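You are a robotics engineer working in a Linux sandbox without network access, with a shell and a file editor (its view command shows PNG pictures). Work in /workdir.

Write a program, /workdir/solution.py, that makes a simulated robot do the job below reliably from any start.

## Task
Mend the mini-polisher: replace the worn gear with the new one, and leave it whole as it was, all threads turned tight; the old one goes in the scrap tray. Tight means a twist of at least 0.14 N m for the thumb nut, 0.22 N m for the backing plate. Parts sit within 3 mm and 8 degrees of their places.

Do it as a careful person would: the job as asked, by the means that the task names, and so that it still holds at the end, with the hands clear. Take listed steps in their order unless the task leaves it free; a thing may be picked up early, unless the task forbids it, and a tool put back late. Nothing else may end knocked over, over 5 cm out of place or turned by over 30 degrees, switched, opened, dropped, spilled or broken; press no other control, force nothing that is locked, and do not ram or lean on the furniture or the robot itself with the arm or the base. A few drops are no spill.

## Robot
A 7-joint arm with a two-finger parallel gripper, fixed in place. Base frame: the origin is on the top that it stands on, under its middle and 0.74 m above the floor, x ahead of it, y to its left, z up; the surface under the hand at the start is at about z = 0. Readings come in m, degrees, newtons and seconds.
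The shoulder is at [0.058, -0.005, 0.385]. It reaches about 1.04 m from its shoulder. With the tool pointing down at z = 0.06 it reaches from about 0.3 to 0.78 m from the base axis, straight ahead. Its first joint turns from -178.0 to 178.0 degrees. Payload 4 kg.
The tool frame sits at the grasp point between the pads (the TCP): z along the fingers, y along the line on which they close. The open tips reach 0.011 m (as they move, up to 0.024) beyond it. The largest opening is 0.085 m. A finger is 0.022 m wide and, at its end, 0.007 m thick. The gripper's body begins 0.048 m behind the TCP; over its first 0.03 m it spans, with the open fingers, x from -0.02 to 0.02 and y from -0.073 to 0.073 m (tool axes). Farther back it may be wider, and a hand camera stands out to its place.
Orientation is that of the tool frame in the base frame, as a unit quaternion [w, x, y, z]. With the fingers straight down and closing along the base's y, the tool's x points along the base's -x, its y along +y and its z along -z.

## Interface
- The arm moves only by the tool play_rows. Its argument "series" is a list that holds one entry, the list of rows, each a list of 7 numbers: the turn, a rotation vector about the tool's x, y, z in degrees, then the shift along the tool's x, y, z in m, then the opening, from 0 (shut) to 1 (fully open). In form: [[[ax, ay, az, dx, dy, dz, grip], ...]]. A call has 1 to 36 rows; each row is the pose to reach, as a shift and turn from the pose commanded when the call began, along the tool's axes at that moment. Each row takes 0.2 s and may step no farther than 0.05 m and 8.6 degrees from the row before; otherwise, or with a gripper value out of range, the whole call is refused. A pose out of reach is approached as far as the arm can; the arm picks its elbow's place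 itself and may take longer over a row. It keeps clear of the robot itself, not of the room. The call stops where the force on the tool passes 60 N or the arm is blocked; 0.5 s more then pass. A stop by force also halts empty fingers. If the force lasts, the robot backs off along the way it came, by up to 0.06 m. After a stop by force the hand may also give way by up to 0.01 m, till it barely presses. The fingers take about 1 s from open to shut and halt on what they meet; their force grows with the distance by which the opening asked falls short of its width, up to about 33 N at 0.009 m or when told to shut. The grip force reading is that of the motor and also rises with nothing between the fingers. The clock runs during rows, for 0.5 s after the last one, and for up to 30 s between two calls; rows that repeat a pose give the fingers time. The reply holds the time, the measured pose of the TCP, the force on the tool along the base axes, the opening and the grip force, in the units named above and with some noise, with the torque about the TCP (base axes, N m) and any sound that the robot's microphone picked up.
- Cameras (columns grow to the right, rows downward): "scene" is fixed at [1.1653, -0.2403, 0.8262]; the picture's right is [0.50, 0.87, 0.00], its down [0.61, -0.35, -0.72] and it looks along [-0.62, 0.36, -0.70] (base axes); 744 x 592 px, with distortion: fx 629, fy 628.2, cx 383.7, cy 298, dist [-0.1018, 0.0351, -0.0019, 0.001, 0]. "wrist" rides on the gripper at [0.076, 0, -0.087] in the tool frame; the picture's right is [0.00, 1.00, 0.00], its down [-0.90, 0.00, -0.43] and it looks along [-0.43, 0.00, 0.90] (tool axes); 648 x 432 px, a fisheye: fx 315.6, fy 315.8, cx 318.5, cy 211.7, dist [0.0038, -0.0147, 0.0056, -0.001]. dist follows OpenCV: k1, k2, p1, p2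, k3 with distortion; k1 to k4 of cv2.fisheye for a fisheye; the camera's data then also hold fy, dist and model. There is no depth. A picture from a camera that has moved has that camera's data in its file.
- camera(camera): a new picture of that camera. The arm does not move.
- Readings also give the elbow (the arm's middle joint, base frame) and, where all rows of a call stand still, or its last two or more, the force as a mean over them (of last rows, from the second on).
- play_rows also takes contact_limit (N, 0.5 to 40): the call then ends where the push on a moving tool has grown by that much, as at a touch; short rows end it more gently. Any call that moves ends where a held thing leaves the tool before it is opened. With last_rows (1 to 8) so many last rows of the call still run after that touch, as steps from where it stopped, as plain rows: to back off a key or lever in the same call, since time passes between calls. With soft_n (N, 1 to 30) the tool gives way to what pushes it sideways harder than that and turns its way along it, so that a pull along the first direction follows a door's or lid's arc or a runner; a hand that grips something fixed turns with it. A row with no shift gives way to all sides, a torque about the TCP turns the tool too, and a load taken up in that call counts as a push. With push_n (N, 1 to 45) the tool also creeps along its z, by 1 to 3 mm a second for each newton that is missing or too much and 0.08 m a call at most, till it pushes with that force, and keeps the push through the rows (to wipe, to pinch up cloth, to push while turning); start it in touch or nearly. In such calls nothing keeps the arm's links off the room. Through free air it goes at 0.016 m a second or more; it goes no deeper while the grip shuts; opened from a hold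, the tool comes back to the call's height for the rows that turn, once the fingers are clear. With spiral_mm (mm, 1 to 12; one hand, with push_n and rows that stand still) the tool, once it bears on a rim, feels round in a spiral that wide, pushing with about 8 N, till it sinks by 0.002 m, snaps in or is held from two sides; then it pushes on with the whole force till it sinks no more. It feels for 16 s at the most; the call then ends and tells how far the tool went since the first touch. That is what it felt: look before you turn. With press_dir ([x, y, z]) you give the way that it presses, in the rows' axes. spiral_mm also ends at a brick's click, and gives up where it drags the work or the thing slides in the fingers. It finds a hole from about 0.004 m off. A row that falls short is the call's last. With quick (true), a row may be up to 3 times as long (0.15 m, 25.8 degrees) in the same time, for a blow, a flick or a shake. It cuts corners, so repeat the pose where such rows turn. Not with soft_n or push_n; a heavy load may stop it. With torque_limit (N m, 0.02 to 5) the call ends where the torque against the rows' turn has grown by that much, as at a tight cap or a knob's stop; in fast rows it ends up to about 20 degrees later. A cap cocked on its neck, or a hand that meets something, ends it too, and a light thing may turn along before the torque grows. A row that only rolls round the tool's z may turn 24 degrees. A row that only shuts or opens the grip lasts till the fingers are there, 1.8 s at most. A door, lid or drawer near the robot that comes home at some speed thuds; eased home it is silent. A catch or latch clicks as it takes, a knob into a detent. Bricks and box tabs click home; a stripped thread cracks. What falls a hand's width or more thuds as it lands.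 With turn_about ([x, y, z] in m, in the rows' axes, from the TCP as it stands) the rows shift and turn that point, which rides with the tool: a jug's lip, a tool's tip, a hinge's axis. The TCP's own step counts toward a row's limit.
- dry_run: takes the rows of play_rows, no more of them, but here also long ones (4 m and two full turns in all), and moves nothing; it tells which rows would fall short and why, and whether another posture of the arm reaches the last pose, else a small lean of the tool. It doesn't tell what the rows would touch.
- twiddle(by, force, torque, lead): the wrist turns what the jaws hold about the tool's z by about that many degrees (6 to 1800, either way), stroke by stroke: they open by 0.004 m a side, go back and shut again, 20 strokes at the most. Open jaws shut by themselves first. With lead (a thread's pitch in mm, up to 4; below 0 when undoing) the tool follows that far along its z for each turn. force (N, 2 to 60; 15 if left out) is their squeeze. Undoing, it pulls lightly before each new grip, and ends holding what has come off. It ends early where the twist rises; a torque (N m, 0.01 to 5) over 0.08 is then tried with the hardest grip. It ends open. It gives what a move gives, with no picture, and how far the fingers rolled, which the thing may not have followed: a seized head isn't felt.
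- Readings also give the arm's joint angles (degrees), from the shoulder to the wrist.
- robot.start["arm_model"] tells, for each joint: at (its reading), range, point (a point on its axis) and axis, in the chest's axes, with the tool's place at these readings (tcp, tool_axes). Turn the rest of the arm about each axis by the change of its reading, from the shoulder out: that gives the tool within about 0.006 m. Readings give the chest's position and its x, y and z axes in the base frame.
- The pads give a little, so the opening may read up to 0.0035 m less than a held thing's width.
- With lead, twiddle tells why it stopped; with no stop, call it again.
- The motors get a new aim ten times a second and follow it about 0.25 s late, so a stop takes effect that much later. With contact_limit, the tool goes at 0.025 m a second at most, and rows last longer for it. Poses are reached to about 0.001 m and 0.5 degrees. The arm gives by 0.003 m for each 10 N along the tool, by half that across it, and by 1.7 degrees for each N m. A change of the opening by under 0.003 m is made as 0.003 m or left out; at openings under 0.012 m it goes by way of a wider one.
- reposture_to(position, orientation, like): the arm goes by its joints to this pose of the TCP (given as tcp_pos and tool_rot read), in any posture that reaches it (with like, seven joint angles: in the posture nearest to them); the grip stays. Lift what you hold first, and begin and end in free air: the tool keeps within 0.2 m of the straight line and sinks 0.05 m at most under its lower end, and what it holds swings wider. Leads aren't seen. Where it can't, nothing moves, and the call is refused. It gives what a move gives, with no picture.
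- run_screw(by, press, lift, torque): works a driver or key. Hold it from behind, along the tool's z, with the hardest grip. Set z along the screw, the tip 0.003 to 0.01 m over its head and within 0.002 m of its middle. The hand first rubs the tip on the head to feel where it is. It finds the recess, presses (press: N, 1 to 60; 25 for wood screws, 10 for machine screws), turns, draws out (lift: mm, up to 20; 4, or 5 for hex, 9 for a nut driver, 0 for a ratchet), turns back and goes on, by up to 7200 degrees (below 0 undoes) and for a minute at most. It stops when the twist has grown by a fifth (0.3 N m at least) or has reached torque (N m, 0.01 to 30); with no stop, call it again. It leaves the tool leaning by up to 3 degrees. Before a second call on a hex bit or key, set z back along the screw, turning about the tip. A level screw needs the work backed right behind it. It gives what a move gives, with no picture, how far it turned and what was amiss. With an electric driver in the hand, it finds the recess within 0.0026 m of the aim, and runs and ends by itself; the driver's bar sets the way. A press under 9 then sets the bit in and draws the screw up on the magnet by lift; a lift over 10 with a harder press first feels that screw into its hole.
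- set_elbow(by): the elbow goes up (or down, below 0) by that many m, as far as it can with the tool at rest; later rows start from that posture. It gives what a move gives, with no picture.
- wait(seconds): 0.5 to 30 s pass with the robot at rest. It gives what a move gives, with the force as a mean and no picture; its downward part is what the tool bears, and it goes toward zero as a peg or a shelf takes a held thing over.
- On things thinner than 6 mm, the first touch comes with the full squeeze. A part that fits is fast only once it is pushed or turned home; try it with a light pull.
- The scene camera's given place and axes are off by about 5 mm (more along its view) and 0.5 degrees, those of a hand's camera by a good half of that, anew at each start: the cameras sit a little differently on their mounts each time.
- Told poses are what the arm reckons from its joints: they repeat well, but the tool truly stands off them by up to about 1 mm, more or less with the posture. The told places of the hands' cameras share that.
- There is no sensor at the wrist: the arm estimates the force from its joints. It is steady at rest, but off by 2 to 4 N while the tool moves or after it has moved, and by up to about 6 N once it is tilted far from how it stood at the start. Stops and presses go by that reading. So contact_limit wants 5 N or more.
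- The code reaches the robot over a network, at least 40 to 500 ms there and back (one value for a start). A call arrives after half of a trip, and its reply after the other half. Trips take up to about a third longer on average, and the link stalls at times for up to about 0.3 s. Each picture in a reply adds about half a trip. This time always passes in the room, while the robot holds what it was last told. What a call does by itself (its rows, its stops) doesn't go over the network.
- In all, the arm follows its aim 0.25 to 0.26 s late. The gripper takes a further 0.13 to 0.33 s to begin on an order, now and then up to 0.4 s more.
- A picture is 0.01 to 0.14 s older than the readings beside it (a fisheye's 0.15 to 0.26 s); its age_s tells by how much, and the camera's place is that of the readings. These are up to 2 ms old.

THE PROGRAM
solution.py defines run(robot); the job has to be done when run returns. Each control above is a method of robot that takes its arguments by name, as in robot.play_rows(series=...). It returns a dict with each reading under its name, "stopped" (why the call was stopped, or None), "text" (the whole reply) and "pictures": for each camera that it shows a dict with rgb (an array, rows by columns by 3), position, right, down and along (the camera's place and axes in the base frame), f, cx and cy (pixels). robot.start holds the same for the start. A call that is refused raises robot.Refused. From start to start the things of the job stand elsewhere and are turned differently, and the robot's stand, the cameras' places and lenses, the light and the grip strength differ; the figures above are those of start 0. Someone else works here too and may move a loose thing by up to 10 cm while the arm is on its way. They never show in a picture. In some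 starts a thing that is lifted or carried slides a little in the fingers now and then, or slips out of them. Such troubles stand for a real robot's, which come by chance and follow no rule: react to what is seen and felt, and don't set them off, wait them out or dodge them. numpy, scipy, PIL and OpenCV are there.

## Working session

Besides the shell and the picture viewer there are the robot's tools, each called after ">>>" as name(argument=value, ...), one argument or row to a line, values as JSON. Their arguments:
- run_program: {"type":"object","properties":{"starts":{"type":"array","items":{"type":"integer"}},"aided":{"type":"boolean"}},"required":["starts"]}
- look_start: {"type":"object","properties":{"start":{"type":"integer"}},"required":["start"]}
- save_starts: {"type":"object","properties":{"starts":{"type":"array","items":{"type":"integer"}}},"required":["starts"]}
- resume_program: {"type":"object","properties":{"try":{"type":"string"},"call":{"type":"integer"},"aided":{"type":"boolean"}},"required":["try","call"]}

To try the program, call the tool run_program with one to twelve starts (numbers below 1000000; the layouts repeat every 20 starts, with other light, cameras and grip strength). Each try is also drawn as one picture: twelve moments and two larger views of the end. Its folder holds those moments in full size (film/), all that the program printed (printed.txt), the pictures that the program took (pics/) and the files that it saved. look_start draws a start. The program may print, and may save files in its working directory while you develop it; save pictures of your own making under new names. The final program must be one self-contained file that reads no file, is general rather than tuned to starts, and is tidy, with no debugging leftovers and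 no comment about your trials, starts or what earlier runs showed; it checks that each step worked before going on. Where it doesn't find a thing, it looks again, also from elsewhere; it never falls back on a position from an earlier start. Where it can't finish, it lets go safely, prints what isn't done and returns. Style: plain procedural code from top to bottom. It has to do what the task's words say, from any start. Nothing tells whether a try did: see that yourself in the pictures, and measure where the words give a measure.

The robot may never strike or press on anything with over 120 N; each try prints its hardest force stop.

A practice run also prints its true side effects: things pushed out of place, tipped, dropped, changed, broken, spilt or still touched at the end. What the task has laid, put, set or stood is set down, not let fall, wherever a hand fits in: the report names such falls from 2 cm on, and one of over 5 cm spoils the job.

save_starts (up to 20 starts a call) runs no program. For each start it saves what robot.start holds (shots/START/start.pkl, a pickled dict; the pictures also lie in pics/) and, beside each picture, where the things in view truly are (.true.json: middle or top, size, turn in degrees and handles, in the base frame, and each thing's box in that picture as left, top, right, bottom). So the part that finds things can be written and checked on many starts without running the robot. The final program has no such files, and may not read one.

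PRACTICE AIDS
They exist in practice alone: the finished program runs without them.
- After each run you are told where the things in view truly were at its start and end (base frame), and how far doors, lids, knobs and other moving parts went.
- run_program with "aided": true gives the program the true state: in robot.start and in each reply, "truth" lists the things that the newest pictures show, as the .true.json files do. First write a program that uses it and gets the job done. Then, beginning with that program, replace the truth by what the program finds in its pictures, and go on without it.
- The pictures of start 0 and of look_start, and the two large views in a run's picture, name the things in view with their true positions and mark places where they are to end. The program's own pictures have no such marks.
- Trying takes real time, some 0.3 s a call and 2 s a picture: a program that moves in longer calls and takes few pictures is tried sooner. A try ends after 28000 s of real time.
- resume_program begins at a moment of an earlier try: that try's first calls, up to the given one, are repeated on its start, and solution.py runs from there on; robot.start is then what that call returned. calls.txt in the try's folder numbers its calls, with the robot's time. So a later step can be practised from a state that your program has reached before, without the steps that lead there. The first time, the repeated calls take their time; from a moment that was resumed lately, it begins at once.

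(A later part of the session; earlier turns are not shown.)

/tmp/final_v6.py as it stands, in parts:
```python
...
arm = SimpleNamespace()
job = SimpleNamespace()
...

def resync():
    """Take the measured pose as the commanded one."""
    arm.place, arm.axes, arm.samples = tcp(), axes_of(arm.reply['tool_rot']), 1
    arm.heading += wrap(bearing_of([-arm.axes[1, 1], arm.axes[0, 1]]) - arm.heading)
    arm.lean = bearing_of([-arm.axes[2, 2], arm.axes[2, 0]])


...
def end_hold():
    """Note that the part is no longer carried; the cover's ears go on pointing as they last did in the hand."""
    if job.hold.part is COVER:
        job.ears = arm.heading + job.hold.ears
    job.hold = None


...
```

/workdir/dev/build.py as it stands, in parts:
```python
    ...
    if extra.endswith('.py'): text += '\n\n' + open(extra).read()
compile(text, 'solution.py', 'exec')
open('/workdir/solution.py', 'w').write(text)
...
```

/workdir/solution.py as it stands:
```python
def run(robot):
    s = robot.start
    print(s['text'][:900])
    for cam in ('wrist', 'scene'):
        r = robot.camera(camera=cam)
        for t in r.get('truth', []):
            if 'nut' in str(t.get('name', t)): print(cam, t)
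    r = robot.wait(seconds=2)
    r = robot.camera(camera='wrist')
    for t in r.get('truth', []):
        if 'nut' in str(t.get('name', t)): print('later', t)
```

>>> resume_program(
  try="077_start815",
  call=443,
  aided=true,
)

```text
start 815: the program ran to its end; ended at 811 s after 4 calls; force stops 0; side effects: mini nut1 is still touched; picture: runs/078_start815/film.png
truly, at the start (base frame, m): new gear middle [0.228, 0.338, 0.011], turned -126.0 degrees; gear cover middle [0.49, 0.29, 0.087], turned 0.0 degrees; grease seal middle [0.49, 0.29, 0.103], turned 0.0 degrees; dust collar middle [0.49, 0.29, 0.113], turned 0.0 degrees; foam pad middle [0.49, 0.29, 0.154], turned 0.0 degrees; thumb nut middle [0.49, 0.244, 0.096], turned 0.0 degrees; thumb nut middle [0.49, 0.336, 0.096], turned 0.0 degrees; backing plate middle [0.49, 0.29, 0.13], turned 0.0 degrees; scrap tray top [0.855, 0.36, 0.004], turned 0.0 degrees
truly, at the end (base frame, m): gear cover middle [0.49, 0.29, 0.087], turned 0.0 degrees; grease seal middle [0.408, 0.125, 0.004], turned 3.0 degrees; dust collar middle [0.333, 0.261, 0.006], turned 0.0 degrees; foam pad middle [0.491, 0.111, 0.011], turned 0.0 degrees; thumb nut middle [0.649, 0.127, 0.013], turned -146.0 degrees; thumb nut middle [0.4, 0.026, 0.216], turned 11.0 degrees; backing plate middle [0.578, 0.112, 0.012], turned 92.0 degrees; worn gear middle [0.845, 0.354, 0.015], turned 24.0 degrees; scrap tray top [0.855, 0.36, 0.004], turned 0.0 degrees
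clock: 808.0
tcp_pos: [0.401, 0.024, 0.24]
tool_rot: [-0.096, 0.551, 0.827, 0.062]
force: [-1.8, 1.6, 0.7]
wrist_torque: [-0.44, -0.2, 0.11]
grip_width: 0.0212
grip_force: 38.7
joint angles: [-4.4, 22.2, 2.7, 115.6, -16.2, 50.0, 130.8]
elbow: [0.2189, -0.0171, 0.774]
joints allow a turn about the tool's z of: [360.0, -140.0]
chest position: [-0.0001, 0.0, 0.3849]
chest axes: [[1.0, 0.0, 0.0], [0.0, 1.0, 0.0], [0.0, 0.0, 1.0]]
wrist {'name': 'thumb nut', 'centre': [0.649, 0.127, 0.013], 'size': [0.022, 0.022, 0.026], 'yaw': -146.0, 'tilt': 0, 'foot_top_z': [0.0, 0.026]}
wrist {'name': 'thumb nut', 'centre': [0.4, 0.025, 0.215], 'size': [0.022, 0.022, 0.026], 'yaw': 11.0, 'tilt': 33, 'foot_top_z': [0.197, 0.234]}
scene {'name': 'thumb nut', 'centre': [0.649, 0.127, 0.013], 'size': [0.022, 0.022, 0.026], 'yaw': -146.0, 'tilt': 0, 'foot_top_z': [0.0, 0.026]}
scene {'name': 'thumb nut', 'centre': [0.4, 0.026, 0.215], 'size': [0.022, 0.022, 0.026], 'yaw': 11.0, 'tilt': 33, 'foot_top_z': [0.197, 0.234]}
later {'name': 'thumb nut', 'centre': [0.649, 0.127, 0.013], 'size': [0.022, 0.022, 0.026], 'yaw': -146.0, 'tilt': 0, 'foot_top_z': [0.0, 0.026]}
later {'name': 'thumb nut', 'centre': [0.4, 0.026, 0.216], 'size': [0.022, 0.022, 0.026], 'yaw': 11.0, 'tilt': 33, 'foot_top_z': [0.197, 0.234]}
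```

>>> resume_program(
  try="077_start815",
  call=444,
  aided=true,
)

```text
start 815: the program ran to its end; ended at 813 s after 4 calls; force stops 0; side effects: mini nut1 is still touched; picture: runs/079_start815/film.png
truly, at the start (base frame, m): new gear middle [0.228, 0.338, 0.011], turned -126.0 degrees; gear cover middle [0.49, 0.29, 0.087], turned 0.0 degrees; grease seal middle [0.49, 0.29, 0.103], turned 0.0 degrees; dust collar middle [0.49, 0.29, 0.113], turned 0.0 degrees; foam pad middle [0.49, 0.29, 0.154], turned 0.0 degrees; thumb nut middle [0.49, 0.244, 0.096], turned 0.0 degrees; thumb nut middle [0.49, 0.336, 0.096], turned 0.0 degrees; backing plate middle [0.49, 0.29, 0.13], turned 0.0 degrees; scrap tray top [0.855, 0.36, 0.004], turned 0.0 degrees
truly, at the end (base frame, m): gear cover middle [0.49, 0.29, 0.087], turned 0.0 degrees; grease seal middle [0.408, 0.125, 0.004], turned 3.0 degrees; dust collar middle [0.333, 0.261, 0.006], turned 0.0 degrees; foam pad middle [0.491, 0.111, 0.011], turned 0.0 degrees; thumb nut middle [0.414, 0.01, 0.217], turned 49.0 degrees; backing plate middle [0.578, 0.112, 0.012], turned 92.0 degrees; worn gear middle [0.845, 0.354, 0.015], turned 24.0 degrees; scrap tray top [0.855, 0.36, 0.004], turned 0.0 degrees
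clock: 810.0
tcp_pos: [0.4196, 0.0073, 0.2401]
tool_rot: [-0.212, 0.231, 0.948, 0.053]
force: [-0.3, 1.5, 0.8]
wrist_torque: [-0.49, -0.03, 0.19]
grip_width: 0.0212
grip_force: 38.7
joint angles: [-9.6, 35.7, -4.6, 95.8, -7.0, 72.3, 161.4]
elbow: [0.3009, -0.0461, 0.727]
joints allow a turn about the tool's z of: [360.0, -90.0]
chest position: [-0.0001, 0.0, 0.3849]
chest axes: [[1.0, 0.0, 0.0], [0.0, 1.0, 0.0], [0.0, 0.0, 1.0]]
wrist {'name': 'thumb nut', 'centre': [0.414, 0.01, 0.216], 'size': [0.022, 0.022, 0.026], 'yaw': 49.0, 'tilt': 21, 'foot_top_z': [0.199, 0.233]}
scene {'name': 'thumb nut', 'centre': [0.414, 0.01, 0.217], 'size': [0.022, 0.022, 0.026], 'yaw': 49.0, 'tilt': 21, 'foot_top_z': [0.2, 0.234]}
later {'name': 'thumb nut', 'centre': [0.414, 0.01, 0.217], 'size': [0.022, 0.022, 0.026], 'yaw': 49.0, 'tilt': 21, 'foot_top_z': [0.2, 0.234]}
```

>>> resume_program(
  try="077_start815",
  call=445,
  aided=true,
)

```text
start 815: the program ran to its end; ended at 815 s after 4 calls; force stops 0; side effects: none; picture: runs/080_start815/film.png
truly, at the start (base frame, m): new gear middle [0.228, 0.338, 0.011], turned -126.0 degrees; gear cover middle [0.49, 0.29, 0.087], turned 0.0 degrees; grease seal middle [0.49, 0.29, 0.103], turned 0.0 degrees; dust collar middle [0.49, 0.29, 0.113], turned 0.0 degrees; foam pad middle [0.49, 0.29, 0.154], turned 0.0 degrees; thumb nut middle [0.49, 0.244, 0.096], turned 0.0 degrees; thumb nut middle [0.49, 0.336, 0.096], turned 0.0 degrees; backing plate middle [0.49, 0.29, 0.13], turned 0.0 degrees; scrap tray top [0.855, 0.36, 0.004], turned 0.0 degrees
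truly, at the end (base frame, m): gear cover middle [0.49, 0.29, 0.087], turned 0.0 degrees; grease seal middle [0.408, 0.125, 0.004], turned 3.0 degrees; dust collar middle [0.333, 0.261, 0.006], turned 0.0 degrees; foam pad middle [0.491, 0.111, 0.011], turned 0.0 degrees; thumb nut middle [0.358, 0.073, 0.01], turned 7.0 degrees; backing plate middle [0.578, 0.112, 0.012], turned 92.0 degrees; worn gear middle [0.845, 0.354, 0.015], turned 24.0 degrees; scrap tray top [0.855, 0.36, 0.004], turned 0.0 degrees
clock: 811.7
tcp_pos: [0.4208, 0.0076, 0.2401]
tool_rot: [-0.209, 0.232, 0.949, 0.05]
force: [-0.4, 1.5, 1.4]
mean force: [-0.52, 1.45, 1.45]
wrist_torque: [-0.6, -0.02, 0.14]
grip_width: 0.046
grip_force: 0.0
joint angles: [-10.3, 35.5, -6.1, 95.9, -6.0, 71.8, 160.2]
elbow: [0.2988, -0.0491, 0.7281]
joints allow a turn about the tool's z of: [360.0, -90.0]
chest position: [-0.0001, 0.0, 0.3849]
chest axes: [[1.0, 0.0, 0.0], [0.0, 1.0, 0.0], [0.0, 0.0, 1.0]]
wrist {'name': 'thumb nut', 'centre': [0.358, 0.073, 0.01], 'size': [0.022, 0.022, 0.026], 'yaw': 7.0, 'tilt': 76, 'foot_top_z': [-0.006, 0.026]}
scene {'name': 'thumb nut', 'centre': [0.358, 0.073, 0.01], 'size': [0.022, 0.022, 0.026], 'yaw': 7.0, 'tilt': 76, 'foot_top_z': [-0.006, 0.026]}
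later {'name': 'thumb nut', 'centre': [0.358, 0.073, 0.01], 'size': [0.022, 0.022, 0.026], 'yaw': 7.0, 'tilt': 76, 'foot_top_z': [-0.006, 0.026]}
```

```bash
cd /workdir && python3 - <<'E'
s=open('/tmp/final_v6.py').read()
old="        resync()\n        end_hold()\n        raise Slipped\n"
assert s.count(old)==1
s=s.replace(old,"        print('SLIP', job.hold.part.name, repr(arm.reply['stopped']), arm.reply['text'][:700])\n"+old)
open('solution.py','w').write(s)
E
cat runs/079_start815/calls.txt | tail -8; cat runs/080_start815/calls.txt | tail -8; grep -h -i "left the tool" runs/0*/printed.txt | cut -c1-260 | head -20
```

```text
441 802.1 s play_rows
442 802.9 s play_rows
443 808.0 s play_rows
444 810.0 s play_rows
445 810.2 s camera
446 810.4 s camera
447 813.1 s wait
448 813.2 s camera
442 802.9 s play_rows
443 808.0 s play_rows
444 810.1 s play_rows
445 811.7 s play_rows
446 811.9 s camera
447 812.1 s camera
448 814.8 s wait
449 814.9 s camera
stopped in row 8: the held thing left the tool; the commanded pose is now the measured one
```

>>> run_program(
  starts=[815],
)

```text
start 815: the program ran to its end; ended at 1302 s after 666 calls; force stops 0; side effects: none; picture: runs/081_start815/film.png
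truly, at the start (base frame, m): new gear middle [0.228, 0.338, 0.011], turned -126.0 degrees; gear cover middle [0.49, 0.29, 0.087], turned 0.0 degrees; grease seal middle [0.49, 0.29, 0.103], turned 0.0 degrees; dust collar middle [0.49, 0.29, 0.113], turned 0.0 degrees; foam pad middle [0.49, 0.29, 0.154], turned 0.0 degrees; thumb nut middle [0.49, 0.244, 0.096], turned 0.0 degrees; thumb nut middle [0.49, 0.336, 0.096], turned 0.0 degrees; backing plate middle [0.49, 0.29, 0.13], turned 0.0 degrees; scrap tray top [0.855, 0.36, 0.004], turned 0.0 degrees
truly, at the end (base frame, m): gear cover middle [0.49, 0.291, 0.087], turned 0.0 degrees; foam pad middle [0.489, 0.29, 0.153], turned 90.0 degrees; thumb nut middle [0.49, 0.244, 0.096], turned -70.0 degrees; thumb nut middle [0.49, 0.336, 0.096], turned -103.0 degrees; leaflet middle [0.514, 0.524, 0.133], turned -17.0 degrees
The new gear is in, the polisher is whole and tight, and the worn gear is in the scrap tray.
```

```bash
cd /workdir && grep -n "DBG" src/d_arm.py | cut -c1-220; grep -h -i "slip" runs/07[0-5]*/printed.txt | cut -c1-200 | head -20; cat > solution.py <<'E'
def run(robot):
    s = robot.start
    print({k: v for k, v in s.items() if k not in ('pictures', 'truth', 'arm_model', 'text')})
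    r = robot.camera(camera='wrist')
    for t in r.get('truth', []):
        if 'nut' in str(t.get('name', t)): print('later', t)
E
```

```text
71:    DBG.n += 1  # DBG
73:    log('dry', route[-1], text[:130])  # DBG
80:    show(arm.reply)  # DBG
164:    DBG.n += 1  # DBG
166:    keep(reply, camera)  # DBG
182:            log('refused', refusal)  # DBG
184:        show(arm.reply)  # DBG
185:        log(arm.reply['joint angles'])  # DBG
```

>>> resume_program(
  try="077_start815",
  call=444,
  aided=false,
)

```text
start 815: the program ran to its end; ended at 810 s after 1 calls; force stops 0; side effects: mini nut1 is still touched; picture: runs/082_start815/film.png
truly, at the start (base frame, m): new gear middle [0.228, 0.338, 0.011], turned -126.0 degrees; gear cover middle [0.49, 0.29, 0.087], turned 0.0 degrees; grease seal middle [0.49, 0.29, 0.103], turned 0.0 degrees; dust collar middle [0.49, 0.29, 0.113], turned 0.0 degrees; foam pad middle [0.49, 0.29, 0.154], turned 0.0 degrees; thumb nut middle [0.49, 0.244, 0.096], turned 0.0 degrees; thumb nut middle [0.49, 0.336, 0.096], turned 0.0 degrees; backing plate middle [0.49, 0.29, 0.13], turned 0.0 degrees; scrap tray top [0.855, 0.36, 0.004], turned 0.0 degrees
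truly, at the end (base frame, m): gear cover middle [0.49, 0.29, 0.087], turned 0.0 degrees; grease seal middle [0.408, 0.125, 0.004], turned 3.0 degrees; dust collar middle [0.333, 0.261, 0.006], turned 0.0 degrees; foam pad middle [0.491, 0.111, 0.011], turned 0.0 degrees; thumb nut middle [0.414, 0.01, 0.217], turned 49.0 degrees; backing plate middle [0.578, 0.112, 0.012], turned 92.0 degrees; worn gear middle [0.845, 0.354, 0.015], turned 24.0 degrees; scrap tray top [0.855, 0.36, 0.004], turned 0.0 degrees
{'stopped': None, 'clock': 810.0, 'tcp_pos': [0.4196, 0.0073, 0.2401], 'tool_rot': [-0.212, 0.231, 0.948, 0.053], 'force': [-0.3, 1.5, 0.8], 'wrist_torque': [-0.49, -0.03, 0.19], 'grip_width': 0.0212, 'grip_force': 38.7, 'joint angles': [-9.6, 35.7, -4.6, 95.8, -7.0, 72.3, 161.4], 'elbow': [0.3009, -0.0461, 0.727], "joints allow a turn about the tool's z of": [360.0, -90.0], 'chest position': [-0.0001, 0.0, 0.3849], 'chest axes': [[1.0, 0.0, 0.0], [0.0, 1.0, 0.0], [0.0, 0.0, 1.0]]}
```

```bash
cd /workdir && cp /tmp/final_v6.py solution.py && ls -t dev | head -40 | tr '\n' ' '; echo; cat src/dbg.py; cat dev/build.py; for f in $(ls -t dev/x*.py 2>/dev/null | head -2); do echo "## $f"; cat $f; done
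```

```text
s11.py ev2.py s10.py s9.py s8.py s7.py s6.py s5.py s4.sh s4r.py s4.py s3.py expo.py s1.py s2.py tidy.py drop.py lib.py mk2.py r.sh build.py f3.py f2.py f1.py t8.py t7.py t6.py mk.py ev.py t5.py g.sh t4.py ed.py t3.py cal19.pkl t2.py pk.py c1.py t1.py lay.py 
import pickle, time as _time
from PIL import Image
LOG = open('log.txt', 'a')
DBG = SimpleNamespace(n=0, t0=_time.process_time())
def log(*a):
    print(*[np.round(x, 4) if isinstance(x, (np.ndarray, float, np.floating)) else x for x in a], file=LOG); LOG.flush()
def show(r):
    import sys
    f = sys._getframe(2); names = []
    while f and len(names) < 3 and f.f_code.co_name != 'run':
        names.append(f.f_code.co_name); f = f.f_back
    DBG.n += 1
    R = axes_of(r['tool_rot'])
    log('#%d' % DBG.n, '<'.join(names), 't', r['clock'], 'p', r['tcp_pos'], 'a %.1f' % math.degrees(math.atan2(R[0,1], -R[1,1])), 'F', r.get('mean force', r['force']), 'Tz', r['wrist_torque'][2], 'w', r['grip_width'], 'gf', r['grip_force'], 'J', [round(r['joint angles'][i]) for i in (0, 2, 6)], (r['stopped'] or '')[:110])
    extra=[l for l in r['text'].split('\n') if not l.startswith(('clock','tcp_pos','tool_rot','force:','wrist_torque','grip_width','grip_force','joint angles','elbow','chest','joints allow','mean force','stopped in row'))]
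    if extra: log('    |', ' / '.join(extra)[:400])
def keep(r, cam):
    import sys
    DBG.n += 1
    name = '%04d_%s' % (DBG.n, sys._getframe(2).f_code.co_name)
    pickle.dump(dict(picture=r['pictures'][cam], truth=r.get('truth'), mount=job.mount.copy(), reply={k: v for k, v in arm.reply.items() if k not in ('pictures', 'truth')}, part=getattr(DBG, 'part', None), job={k: v for k, v in vars(job).items() if k in ('spindle', 'heading')}), open(name + '.pkl', 'wb'))
    DBG.truth = r.get('truth') or []
    log('#%d' % DBG.n, 'PIC', name, cam)
def truth(name):
    for t in getattr(DBG, 'truth', []):
        if name in t['name']: log('   T', t['name'], t.get('centre', t.get('top')), 'yaw', t['yaw'], 'tilt', t.get('tilt'), t.get('foot_top_z'))


def dump(index):
    pickle.dump(dict(n=DBG.n, job={k: v for k, v in vars(job).items() if k != 'hold'}, arm={k: v for k, v in vars(arm).items() if k not in ('robot', 'reply')}), open('state%02d.pk' % index, 'wb'))


def tilt_of(turn):
    return math.degrees(math.acos(np.clip(turn[2, 2], -1, 1)))


import sys, glob, re
final = len(sys.argv) > 1 and sys.argv[1] == 'final'
names = sorted(glob.glob('/workdir/src/[a-z]_*.py'))
text = ''
for n in names:
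    text += open(n).read()
    if n.endswith('a_parts.py') and not final: text += open('/workdir/src/dbg.py').read()
if final:
    text = ''.join(l for l in text.splitlines(True) if not l.rstrip().endswith('# DBG'))
    text = text.replace('Refused as refusal:', 'Refused:')
for extra in sys.argv[1:]:
    if extra.endswith('.py'): text += '\n\n' + open(extra).read()
compile(text, 'solution.py', 'exec')
open('/workdir/solution.py', 'w').write(text)
print(len(text.splitlines()), 'lines')
```

>>> run_program(
  starts=[835,841,862,883,904,925,946,967,994,1017],
)

```text
start 835: the program ran to its end; ended at 1257 s after 650 calls; force stops 0; side effects: none; picture: runs/083_start835/film.png
truly, at the start (base frame, m): new gear middle [0.228, 0.338, 0.011], turned -126.0 degrees; gear cover middle [0.49, 0.29, 0.087], turned 0.0 degrees; dust collar middle [0.49, 0.29, 0.113], turned 0.0 degrees; foam pad middle [0.49, 0.29, 0.154], turned 0.0 degrees; thumb nut middle [0.49, 0.244, 0.096], turned 0.0 degrees; thumb nut middle [0.49, 0.336, 0.096], turned 0.0 degrees; backing plate middle [0.49, 0.29, 0.13], turned 0.0 degrees; scrap tray top [0.855, 0.36, 0.004], turned 0.0 degrees
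truly, at the end (base frame, m): gear cover middle [0.49, 0.29, 0.087], turned 0.0 degrees; foam pad middle [0.489, 0.29, 0.153], turned 0.0 degrees; thumb nut middle [0.49, 0.244, 0.096], turned -120.0 degrees; thumb nut middle [0.49, 0.336, 0.096], turned -81.0 degrees; worn gear middle [0.841, 0.352, 0.015], turned 25.0 degrees; scrap tray top [0.855, 0.36, 0.004], turned 0.0 degrees; leaflet middle [0.514, 0.524, 0.133], turned -17.0 degrees
The new gear is in, the polisher is whole and tight, and the worn gear is in the scrap tray.

start 841: the program ran to its end; ended at 1269 s after 689 calls; force stops 0; side effects: none; picture: runs/083_start841/film.png
truly, at the start (base frame, m): new gear middle [0.584, 0.441, 0.011], turned -116.0 degrees; gear cover middle [0.39, 0.24, 0.087], turned 0.0 degrees; grease seal middle [0.39, 0.24, 0.103], turned 0.0 degrees; dust collar middle [0.39, 0.24, 0.113], turned 0.0 degrees; foam pad middle [0.39, 0.24, 0.154], turned 0.0 degrees; thumb nut middle [0.39, 0.194, 0.096], turned 0.0 degrees; thumb nut middle [0.39, 0.286, 0.096], turned 0.0 degrees; backing plate middle [0.39, 0.24, 0.13], turned 0.0 degrees; scrap tray top [0.755, 0.31, 0.004], turned 0.0 degrees
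truly, at the end (base frame, m): gear cover middle [0.39, 0.241, 0.087], turned 0.0 degrees; grease seal middle [0.391, 0.24, 0.103], turned 2.0 degrees; dust collar middle [0.39, 0.24, 0.113], turned 11.0 degrees; foam pad middle [0.39, 0.241, 0.153], turned 0.0 degrees; thumb nut middle [0.39, 0.194, 0.096], turned -97.0 degrees; thumb nut middle [0.39, 0.286, 0.096], turned -125.0 degrees; backing plate middle [0.39, 0.24, 0.13], turned 141.0 degrees; worn gear middle [0.74, 0.306, 0.015], turned 24.0 degrees; scrap tray top [0.755, 0.31, 0.004], turned 0.0 degrees; leaflet middle [0.292, 0.538, 0.133], turned 13.0 degrees
The new gear is in, the polisher is whole and tight, and the worn gear is in the scrap tray.

start 862: the program ran to its end; ended at 1183 s after 663 calls; force stops 0; side effects: none; picture: runs/083_start862/film.png
truly, at the start (base frame, m): new gear middle [0.361, 0.396, 0.011], turned -33.0 degrees; gear cover middle [0.39, 0.29, 0.087], turned 0.0 degrees; grease seal middle [0.39, 0.29, 0.103], turned 0.0 degrees; dust collar middle [0.39, 0.29, 0.113], turned 0.0 degrees; foam pad middle [0.39, 0.29, 0.154], turned 0.0 degrees; thumb nut middle [0.39, 0.244, 0.096], turned 0.0 degrees; thumb nut middle [0.39, 0.336, 0.096], turned 0.0 degrees; backing plate middle [0.39, 0.29, 0.13], turned 0.0 degrees; scrap tray top [0.755, 0.36, 0.004], turned 0.0 degrees; leaflet middle [0.374, 0.561, 0.133], turned 4.0 degrees
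truly, at the end (base frame, m): gear cover middle [0.39, 0.29, 0.087], turned 0.0 degrees; grease seal middle [0.39, 0.291, 0.103], turned -14.0 degrees; dust collar middle [0.39, 0.29, 0.113], turned 0.0 degrees; foam pad middle [0.389, 0.29, 0.153], turned -14.0 degrees; thumb nut middle [0.39, 0.244, 0.096], turned -102.0 degrees; thumb nut middle [0.39, 0.336, 0.096], turned -123.0 degrees; backing plate middle [0.39, 0.29, 0.13], turned 161.0 degrees; worn gear middle [0.745, 0.354, 0.015], turned 27.0 degrees; scrap tray top [0.755, 0.36, 0.004], turned 0.0 degrees; leaflet middle [0.374, 0.561, 0.133], turned 4.0 degrees
The new gear is in, the polisher is whole and tight, and the worn gear is in the scrap tray.

start 883: the program ran to its end; ended at 1202 s after 659 calls; force stops 0; side effects: none; picture: runs/083_start883/film.png
truly, at the start (base frame, m): new gear middle [0.309, -0.028, 0.011], turned -80.0 degrees; gear cover middle [0.49, 0.19, 0.087], turned 0.0 degrees; grease seal middle [0.49, 0.19, 0.103], turned 0.0 degrees; dust collar middle [0.49, 0.19, 0.113], turned 0.0 degrees; foam pad middle [0.49, 0.19, 0.154], turned 0.0 degrees; thumb nut middle [0.49, 0.144, 0.096], turned 0.0 degrees; thumb nut middle [0.49, 0.236, 0.096], turned 0.0 degrees; backing plate middle [0.49, 0.19, 0.13], turned 0.0 degrees; scrap tray top [0.855, 0.26, 0.004], turned 0.0 degrees
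truly, at the end (base frame, m): gear cover middle [0.491, 0.19, 0.087], turned 0.0 degrees; grease seal middle [0.49, 0.189, 0.103], turned 90.0 degrees; dust collar middle [0.49, 0.189, 0.113], turned -30.0 degrees; foam pad middle [0.489, 0.189, 0.153], turned -1.0 degrees; thumb nut middle [0.49, 0.144, 0.096], turned -105.0 degrees; thumb nut middle [0.49, 0.236, 0.096], turned 164.0 degrees; backing plate middle [0.49, 0.19, 0.13], turned 141.0 degrees; worn gear middle [0.84, 0.256, 0.015], turned 18.0 degrees; scrap tray top [0.855, 0.26, 0.004], turned 0.0 degrees; leaflet middle [0.487, 0.485, 0.133], turned 3.0 degrees
The new gear is in, the polisher is whole and tight, and the worn gear is in the scrap tray.

start 904: the program ran to its end; ended at 1335 s after 743 calls; force stops 0; side effects: none; picture: runs/083_start904/film.png
truly, at the start (base frame, m): new gear middle [0.389, -0.019, 0.011], turned -38.0 degrees; gear cover middle [0.49, 0.09, 0.087], turned 0.0 degrees; grease seal middle [0.49, 0.09, 0.103], turned 0.0 degrees; dust collar middle [0.49, 0.09, 0.113], turned 0.0 degrees; foam pad middle [0.49, 0.09, 0.154], turned 0.0 degrees; thumb nut middle [0.49, 0.044, 0.096], turned 0.0 degrees; thumb nut middle [0.49, 0.136, 0.096], turned 0.0 degrees; backing plate middle [0.49, 0.09, 0.13], turned 0.0 degrees; scrap tray top [0.855, 0.16, 0.004], turned 0.0 degrees; leaflet middle [0.493, 0.351, 0.133], turned 0.0 degrees
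truly, at the end (base frame, m): gear cover middle [0.49, 0.09, 0.087], turned 0.0 degrees; grease seal middle [0.491, 0.09, 0.103], turned 90.0 degrees; dust collar middle [0.49, 0.09, 0.113], turned 90.0 degrees; foam pad middle [0.49, 0.09, 0.153], turned 0.0 degrees; thumb nut middle [0.49, 0.044, 0.096], turned -130.0 degrees; thumb nut middle [0.49, 0.136, 0.096], turned 151.0 degrees; backing plate middle [0.49, 0.09, 0.13], turned 125.0 degrees; worn gear middle [0.838, 0.156, 0.015], turned 11.0 degrees; scrap tray top [0.855, 0.16, 0.004], turned 0.0 degrees; leaflet middle [0.493, 0.351, 0.133], turned 0.0 degrees
The new gear is in, the polisher is whole and tight, and the worn gear is in the scrap tray.

start 925: the program ran to its end; ended at 1285 s after 685 calls; force stops 0; side effects: none; picture: runs/083_start925/film.png
truly, at the start (base frame, m): new gear middle [0.076, -0.263, 0.011], turned -5.0 degrees; gear cover middle [0.19, -0.49, 0.087], turned -90.0 degrees; grease seal middle [0.19, -0.49, 0.103], turned -90.0 degrees; dust collar middle [0.19, -0.49, 0.113], turned -90.0 degrees; foam pad middle [0.19, -0.49, 0.154], turned -90.0 degrees; thumb nut middle [0.144, -0.49, 0.096], turned -90.0 degrees; thumb nut middle [0.236, -0.49, 0.096], turned -90.0 degrees; backing plate middle [0.19, -0.49, 0.13], turned -90.0 degrees; scrap tray top [0.26, -0.855, 0.004], turned -90.0 degrees
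truly, at the end (base frame, m): gear cover middle [0.19, -0.49, 0.087], turned -90.0 degrees; dust collar middle [0.19, -0.491, 0.113], turned 165.0 degrees; foam pad middle [0.189, -0.491, 0.153], turned -122.0 degrees; thumb nut middle [0.144, -0.49, 0.096], turned -112.0 degrees; thumb nut middle [0.236, -0.49, 0.096], turned -158.0 degrees; backing plate middle [0.19, -0.49, 0.13], turned 28.0 degrees; worn gear middle [0.25, -0.84, 0.015], turned -77.0 degrees; scrap tray top [0.26, -0.855, 0.004], turned -90.0 degrees; leaflet middle [0.454, -0.415, 0.133], turned -96.0 degrees
The new gear is in, the polisher is whole and tight, and the worn gear is in the scrap tray.

start 946: the program ran to its end; ended at 1281 s after 661 calls; force stops 0; side effects: none; picture: runs/083_start946/film.png
truly, at the start (base frame, m): new gear middle [0.138, -0.244, 0.011], turned -85.0 degrees; gear cover middle [0.14, -0.44, 0.087], turned -90.0 degrees; dust collar middle [0.14, -0.44, 0.113], turned -90.0 degrees; foam pad middle [0.14, -0.44, 0.154], turned -90.0 degrees; thumb nut middle [0.094, -0.44, 0.096], turned -90.0 degrees; thumb nut middle [0.186, -0.44, 0.096], turned -90.0 degrees; backing plate middle [0.14, -0.44, 0.13], turned -90.0 degrees; scrap tray top [0.21, -0.805, 0.004], turned -90.0 degrees
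truly, at the end (base frame, m): gear cover middle [0.139, -0.44, 0.087], turned -90.0 degrees; dust collar middle [0.14, -0.441, 0.113], turned -135.0 degrees; foam pad middle [0.14, -0.44, 0.153], turned -121.0 degrees; thumb nut middle [0.094, -0.44, 0.096], turned 133.0 degrees; thumb nut middle [0.186, -0.44, 0.096], turned 167.0 degrees; backing plate middle [0.14, -0.44, 0.13], turned 37.0 degrees; worn gear middle [0.207, -0.786, 0.015], turned -80.0 degrees; scrap tray top [0.21, -0.805, 0.004], turned -90.0 degrees; leaflet middle [0.387, -0.469, 0.133], turned -93.0 degrees
The new gear is in, the polisher is whole and tight, and the worn gear is in the scrap tray.

start 967: the program ran to its end; ended at 1133 s after 644 calls; force stops 0; side effects: none; picture: runs/083_start967/film.png
truly, at the start (base frame, m): new gear middle [0.398, 0.061, 0.011], turned 160.0 degrees; gear cover middle [0.39, 0.19, 0.087], turned 0.0 degrees; grease seal middle [0.39, 0.19, 0.103], turned 0.0 degrees; dust collar middle [0.39, 0.19, 0.113], turned 0.0 degrees; foam pad middle [0.39, 0.19, 0.154], turned 0.0 degrees; thumb nut middle [0.39, 0.144, 0.096], turned 0.0 degrees; thumb nut middle [0.39, 0.236, 0.096], turned 0.0 degrees; backing plate middle [0.39, 0.19, 0.13], turned 0.0 degrees; scrap tray top [0.755, 0.26, 0.004], turned 0.0 degrees
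truly, at the end (base frame, m): gear cover middle [0.39, 0.19, 0.087], turned 0.0 degrees; grease seal middle [0.39, 0.19, 0.103], turned 2.0 degrees; dust collar middle [0.391, 0.19, 0.113], turned 0.0 degrees; foam pad middle [0.389, 0.19, 0.153], turned 76.0 degrees; thumb nut middle [0.39, 0.144, 0.096], turned -28.0 degrees; thumb nut middle [0.39, 0.236, 0.096], turned -119.0 degrees; backing plate middle [0.39, 0.19, 0.13], turned 127.0 degrees; worn gear middle [0.743, 0.258, 0.015], turned 21.0 degrees; scrap tray top [0.755, 0.26, 0.004], turned 0.0 degrees; leaflet middle [0.444, 0.437, 0.133], turned 20.0 degrees
The new gear is in, the polisher is whole and tight, and the worn gear is in the scrap tray.

start 994: the program ran to its end; ended at 1453 s after 659 calls; force stops 0; side effects: none; picture: runs/083_start994/film.png
truly, at the start (base frame, m): new gear middle [0.309, 0.097, 0.011], turned -69.0 degrees; gear cover middle [0.445, -0.035, 0.087], turned -45.0 degrees; grease seal middle [0.445, -0.035, 0.103], turned -45.0 degrees; dust collar middle [0.445, -0.035, 0.113], turned -45.0 degrees; foam pad middle [0.445, -0.035, 0.154], turned -45.0 degrees; thumb nut middle [0.413, -0.068, 0.096], turned -45.0 degrees; thumb nut middle [0.478, -0.003, 0.096], turned -45.0 degrees; backing plate middle [0.445, -0.035, 0.13], turned -45.0 degrees; scrap tray top [0.753, -0.244, 0.004], turned -45.0 degrees; leaflet middle [0.581, 0.15, 0.133], turned -29.0 degrees
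truly, at the end (base frame, m): gear cover middle [0.446, -0.035, 0.087], turned -45.0 degrees; grease seal middle [0.446, -0.035, 0.103], turned -45.0 degrees; dust collar middle [0.446, -0.035, 0.113], turned -75.0 degrees; foam pad middle [0.445, -0.034, 0.153], turned -57.0 degrees; thumb nut middle [0.413, -0.068, 0.096], turned 79.0 degrees; thumb nut middle [0.478, -0.003, 0.096], turned -88.0 degrees; backing plate middle [0.445, -0.035, 0.13], turned 133.0 degrees; worn gear middle [0.742, -0.24, 0.015], turned -20.0 degrees; scrap tray top [0.753, -0.244, 0.004], turned -45.0 degrees; leaflet middle [0.581, 0.15, 0.133], turned -29.0 degrees
The new gear is in, the polisher is whole and tight, and the worn gear is in the scrap tray.

start 1017: the program ran to its end; ended at 1205 s after 646 calls; force stops 0; side effects: none; picture: runs/083_start1017/film.png
truly, at the start (base frame, m): new gear middle [0.267, -0.28, 0.011], turned -60.0 degrees; gear cover middle [0.41, -0.212, 0.087], turned -45.0 degrees; grease seal middle [0.41, -0.212, 0.103], turned -45.0 degrees; dust collar middle [0.41, -0.212, 0.113], turned -45.0 degrees; foam pad middle [0.41, -0.212, 0.154], turned -45.0 degrees; thumb nut middle [0.378, -0.245, 0.096], turned -45.0 degrees; thumb nut middle [0.443, -0.18, 0.096], turned -45.0 degrees; backing plate middle [0.41, -0.212, 0.13], turned -45.0 degrees; scrap tray top [0.718, -0.421, 0.004], turned -45.0 degrees
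truly, at the end (base frame, m): gear cover middle [0.41, -0.212, 0.087], turned -45.0 degrees; grease seal middle [0.411, -0.212, 0.103], turned 45.0 degrees; dust collar middle [0.41, -0.213, 0.113], turned -45.0 degrees; foam pad middle [0.41, -0.212, 0.153], turned -59.0 degrees; thumb nut middle [0.378, -0.245, 0.096], turned 88.0 degrees; thumb nut middle [0.443, -0.18, 0.096], turned -157.0 degrees; backing plate middle [0.41, -0.212, 0.13], turned 117.0 degrees; worn gear middle [0.705, -0.412, 0.015], turned -33.0 degrees; scrap tray top [0.718, -0.421, 0.004], turned -45.0 degrees; leaflet middle [0.636, 0.023, 0.133], turned -47.0 degrees
The new gear is in, the polisher is whole and tight, and the worn gear is in the scrap tray.
```

```bash
cd /workdir && cmp solution.py /tmp/final_v6.py && cmp solution.py runs/083_start1017/solution.py && echo same; python3 dev/tidy.py; grep -n "open(\|pickle\|truth\|DBG" solution.py; for d in runs/083_*; do echo $d dry $(grep -c dry_run $d/calls.txt) rep $(grep -c reposture $d/calls.txt) cam $(grep -c camera $d/calls.txt); done
python3 - <<'E'
import cv2, glob, numpy as np
ims=[]
for f in sorted(glob.glob('runs/083_*/film.png')):
    im=cv2.imread(f)[600:1000,68:572]
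    im=cv2.resize(im,(378,300),interpolation=cv2.INTER_AREA); cv2.putText(im,f[9:-9],(5,20),0,0.6,(0,255,255),2); ims.append(im)
ims+= [ims[0]*0]*2
cv2.imwrite('/tmp/ends.png',np.vstack([np.hstack(ims[i:i+4]) for i in range(0,12,4)]))
E
```

```text
same
long []
unused ['run']
spacing []
dbg []
runs/083_start1017 dry 9 rep 0 cam 56
runs/083_start835 dry 9 rep 0 cam 56
runs/083_start841 dry 9 rep 0 cam 63
runs/083_start862 dry 10 rep 0 cam 58
runs/083_start883 dry 9 rep 0 cam 56
runs/083_start904 dry 12 rep 0 cam 68
runs/083_start925 dry 9 rep 0 cam 55
runs/083_start946 dry 9 rep 0 cam 56
runs/083_start967 dry 9 rep 0 cam 55
runs/083_start994 dry 10 rep 0 cam 56
```

View /tmp/ends.png

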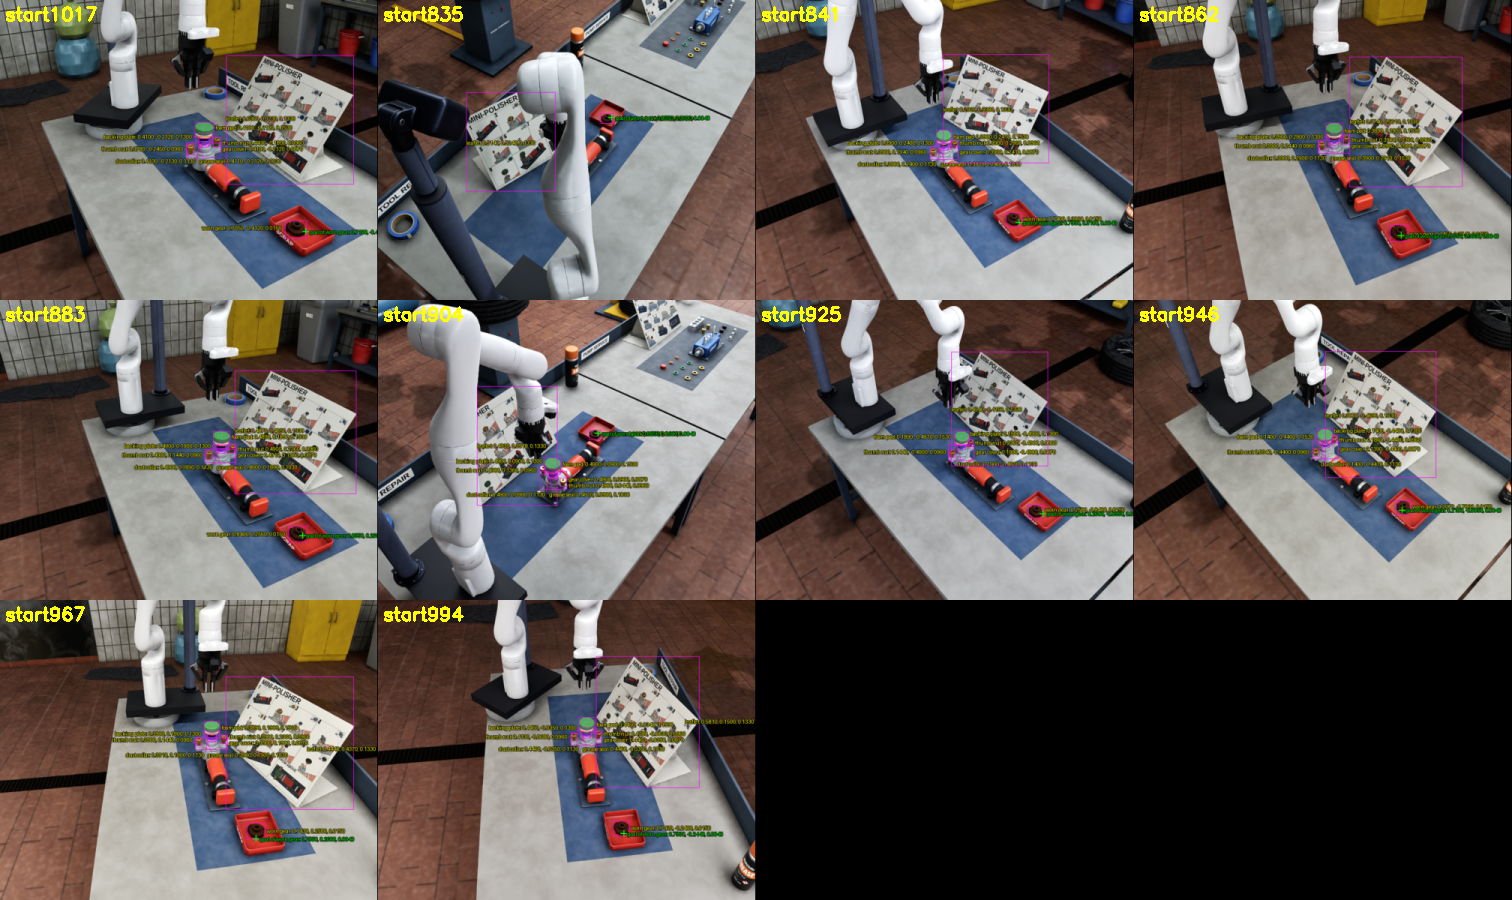

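View /workdir/runs/083_start904/film.png

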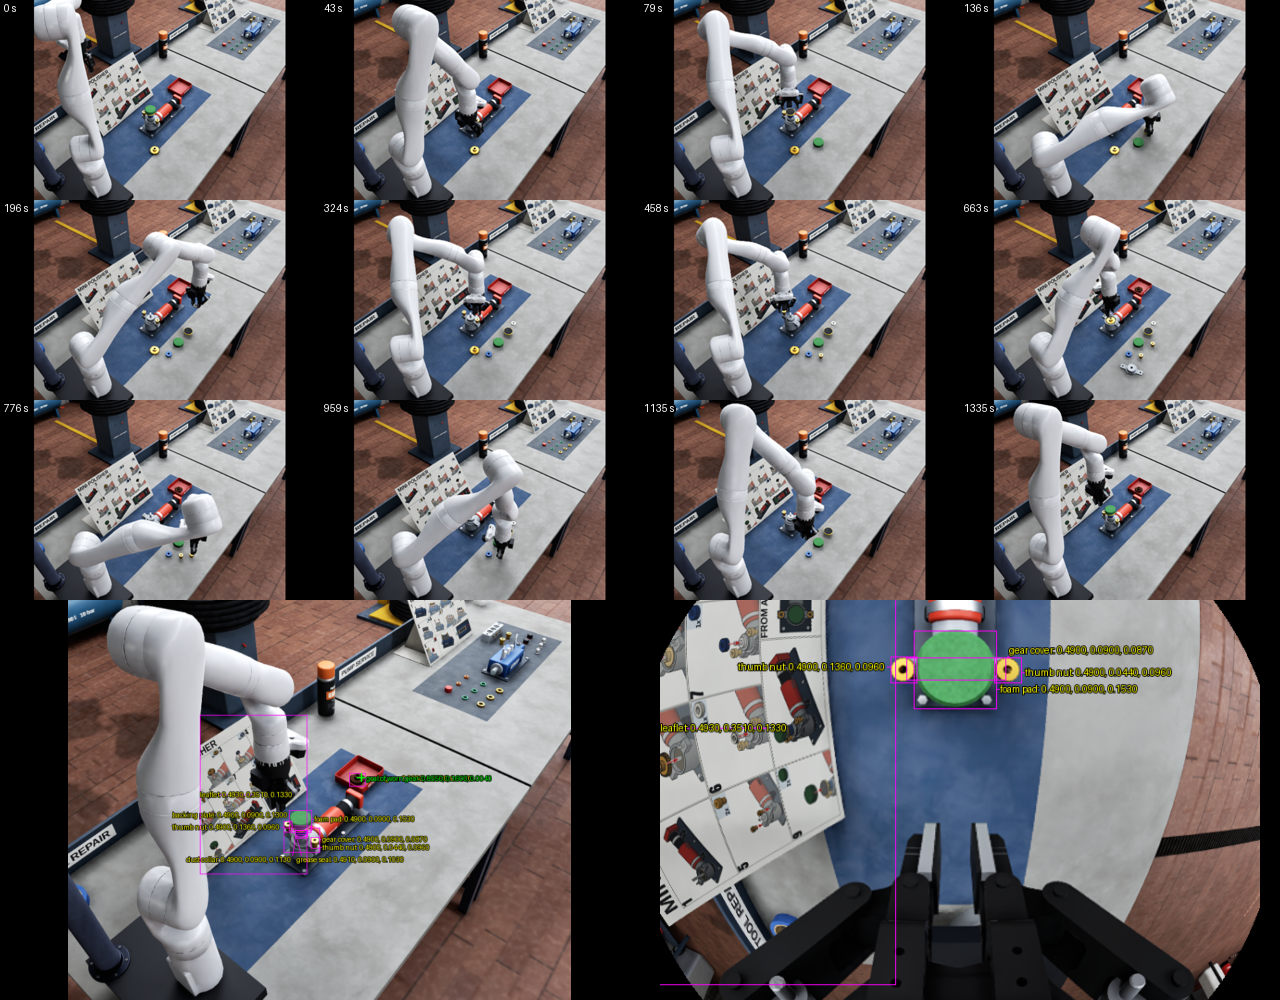

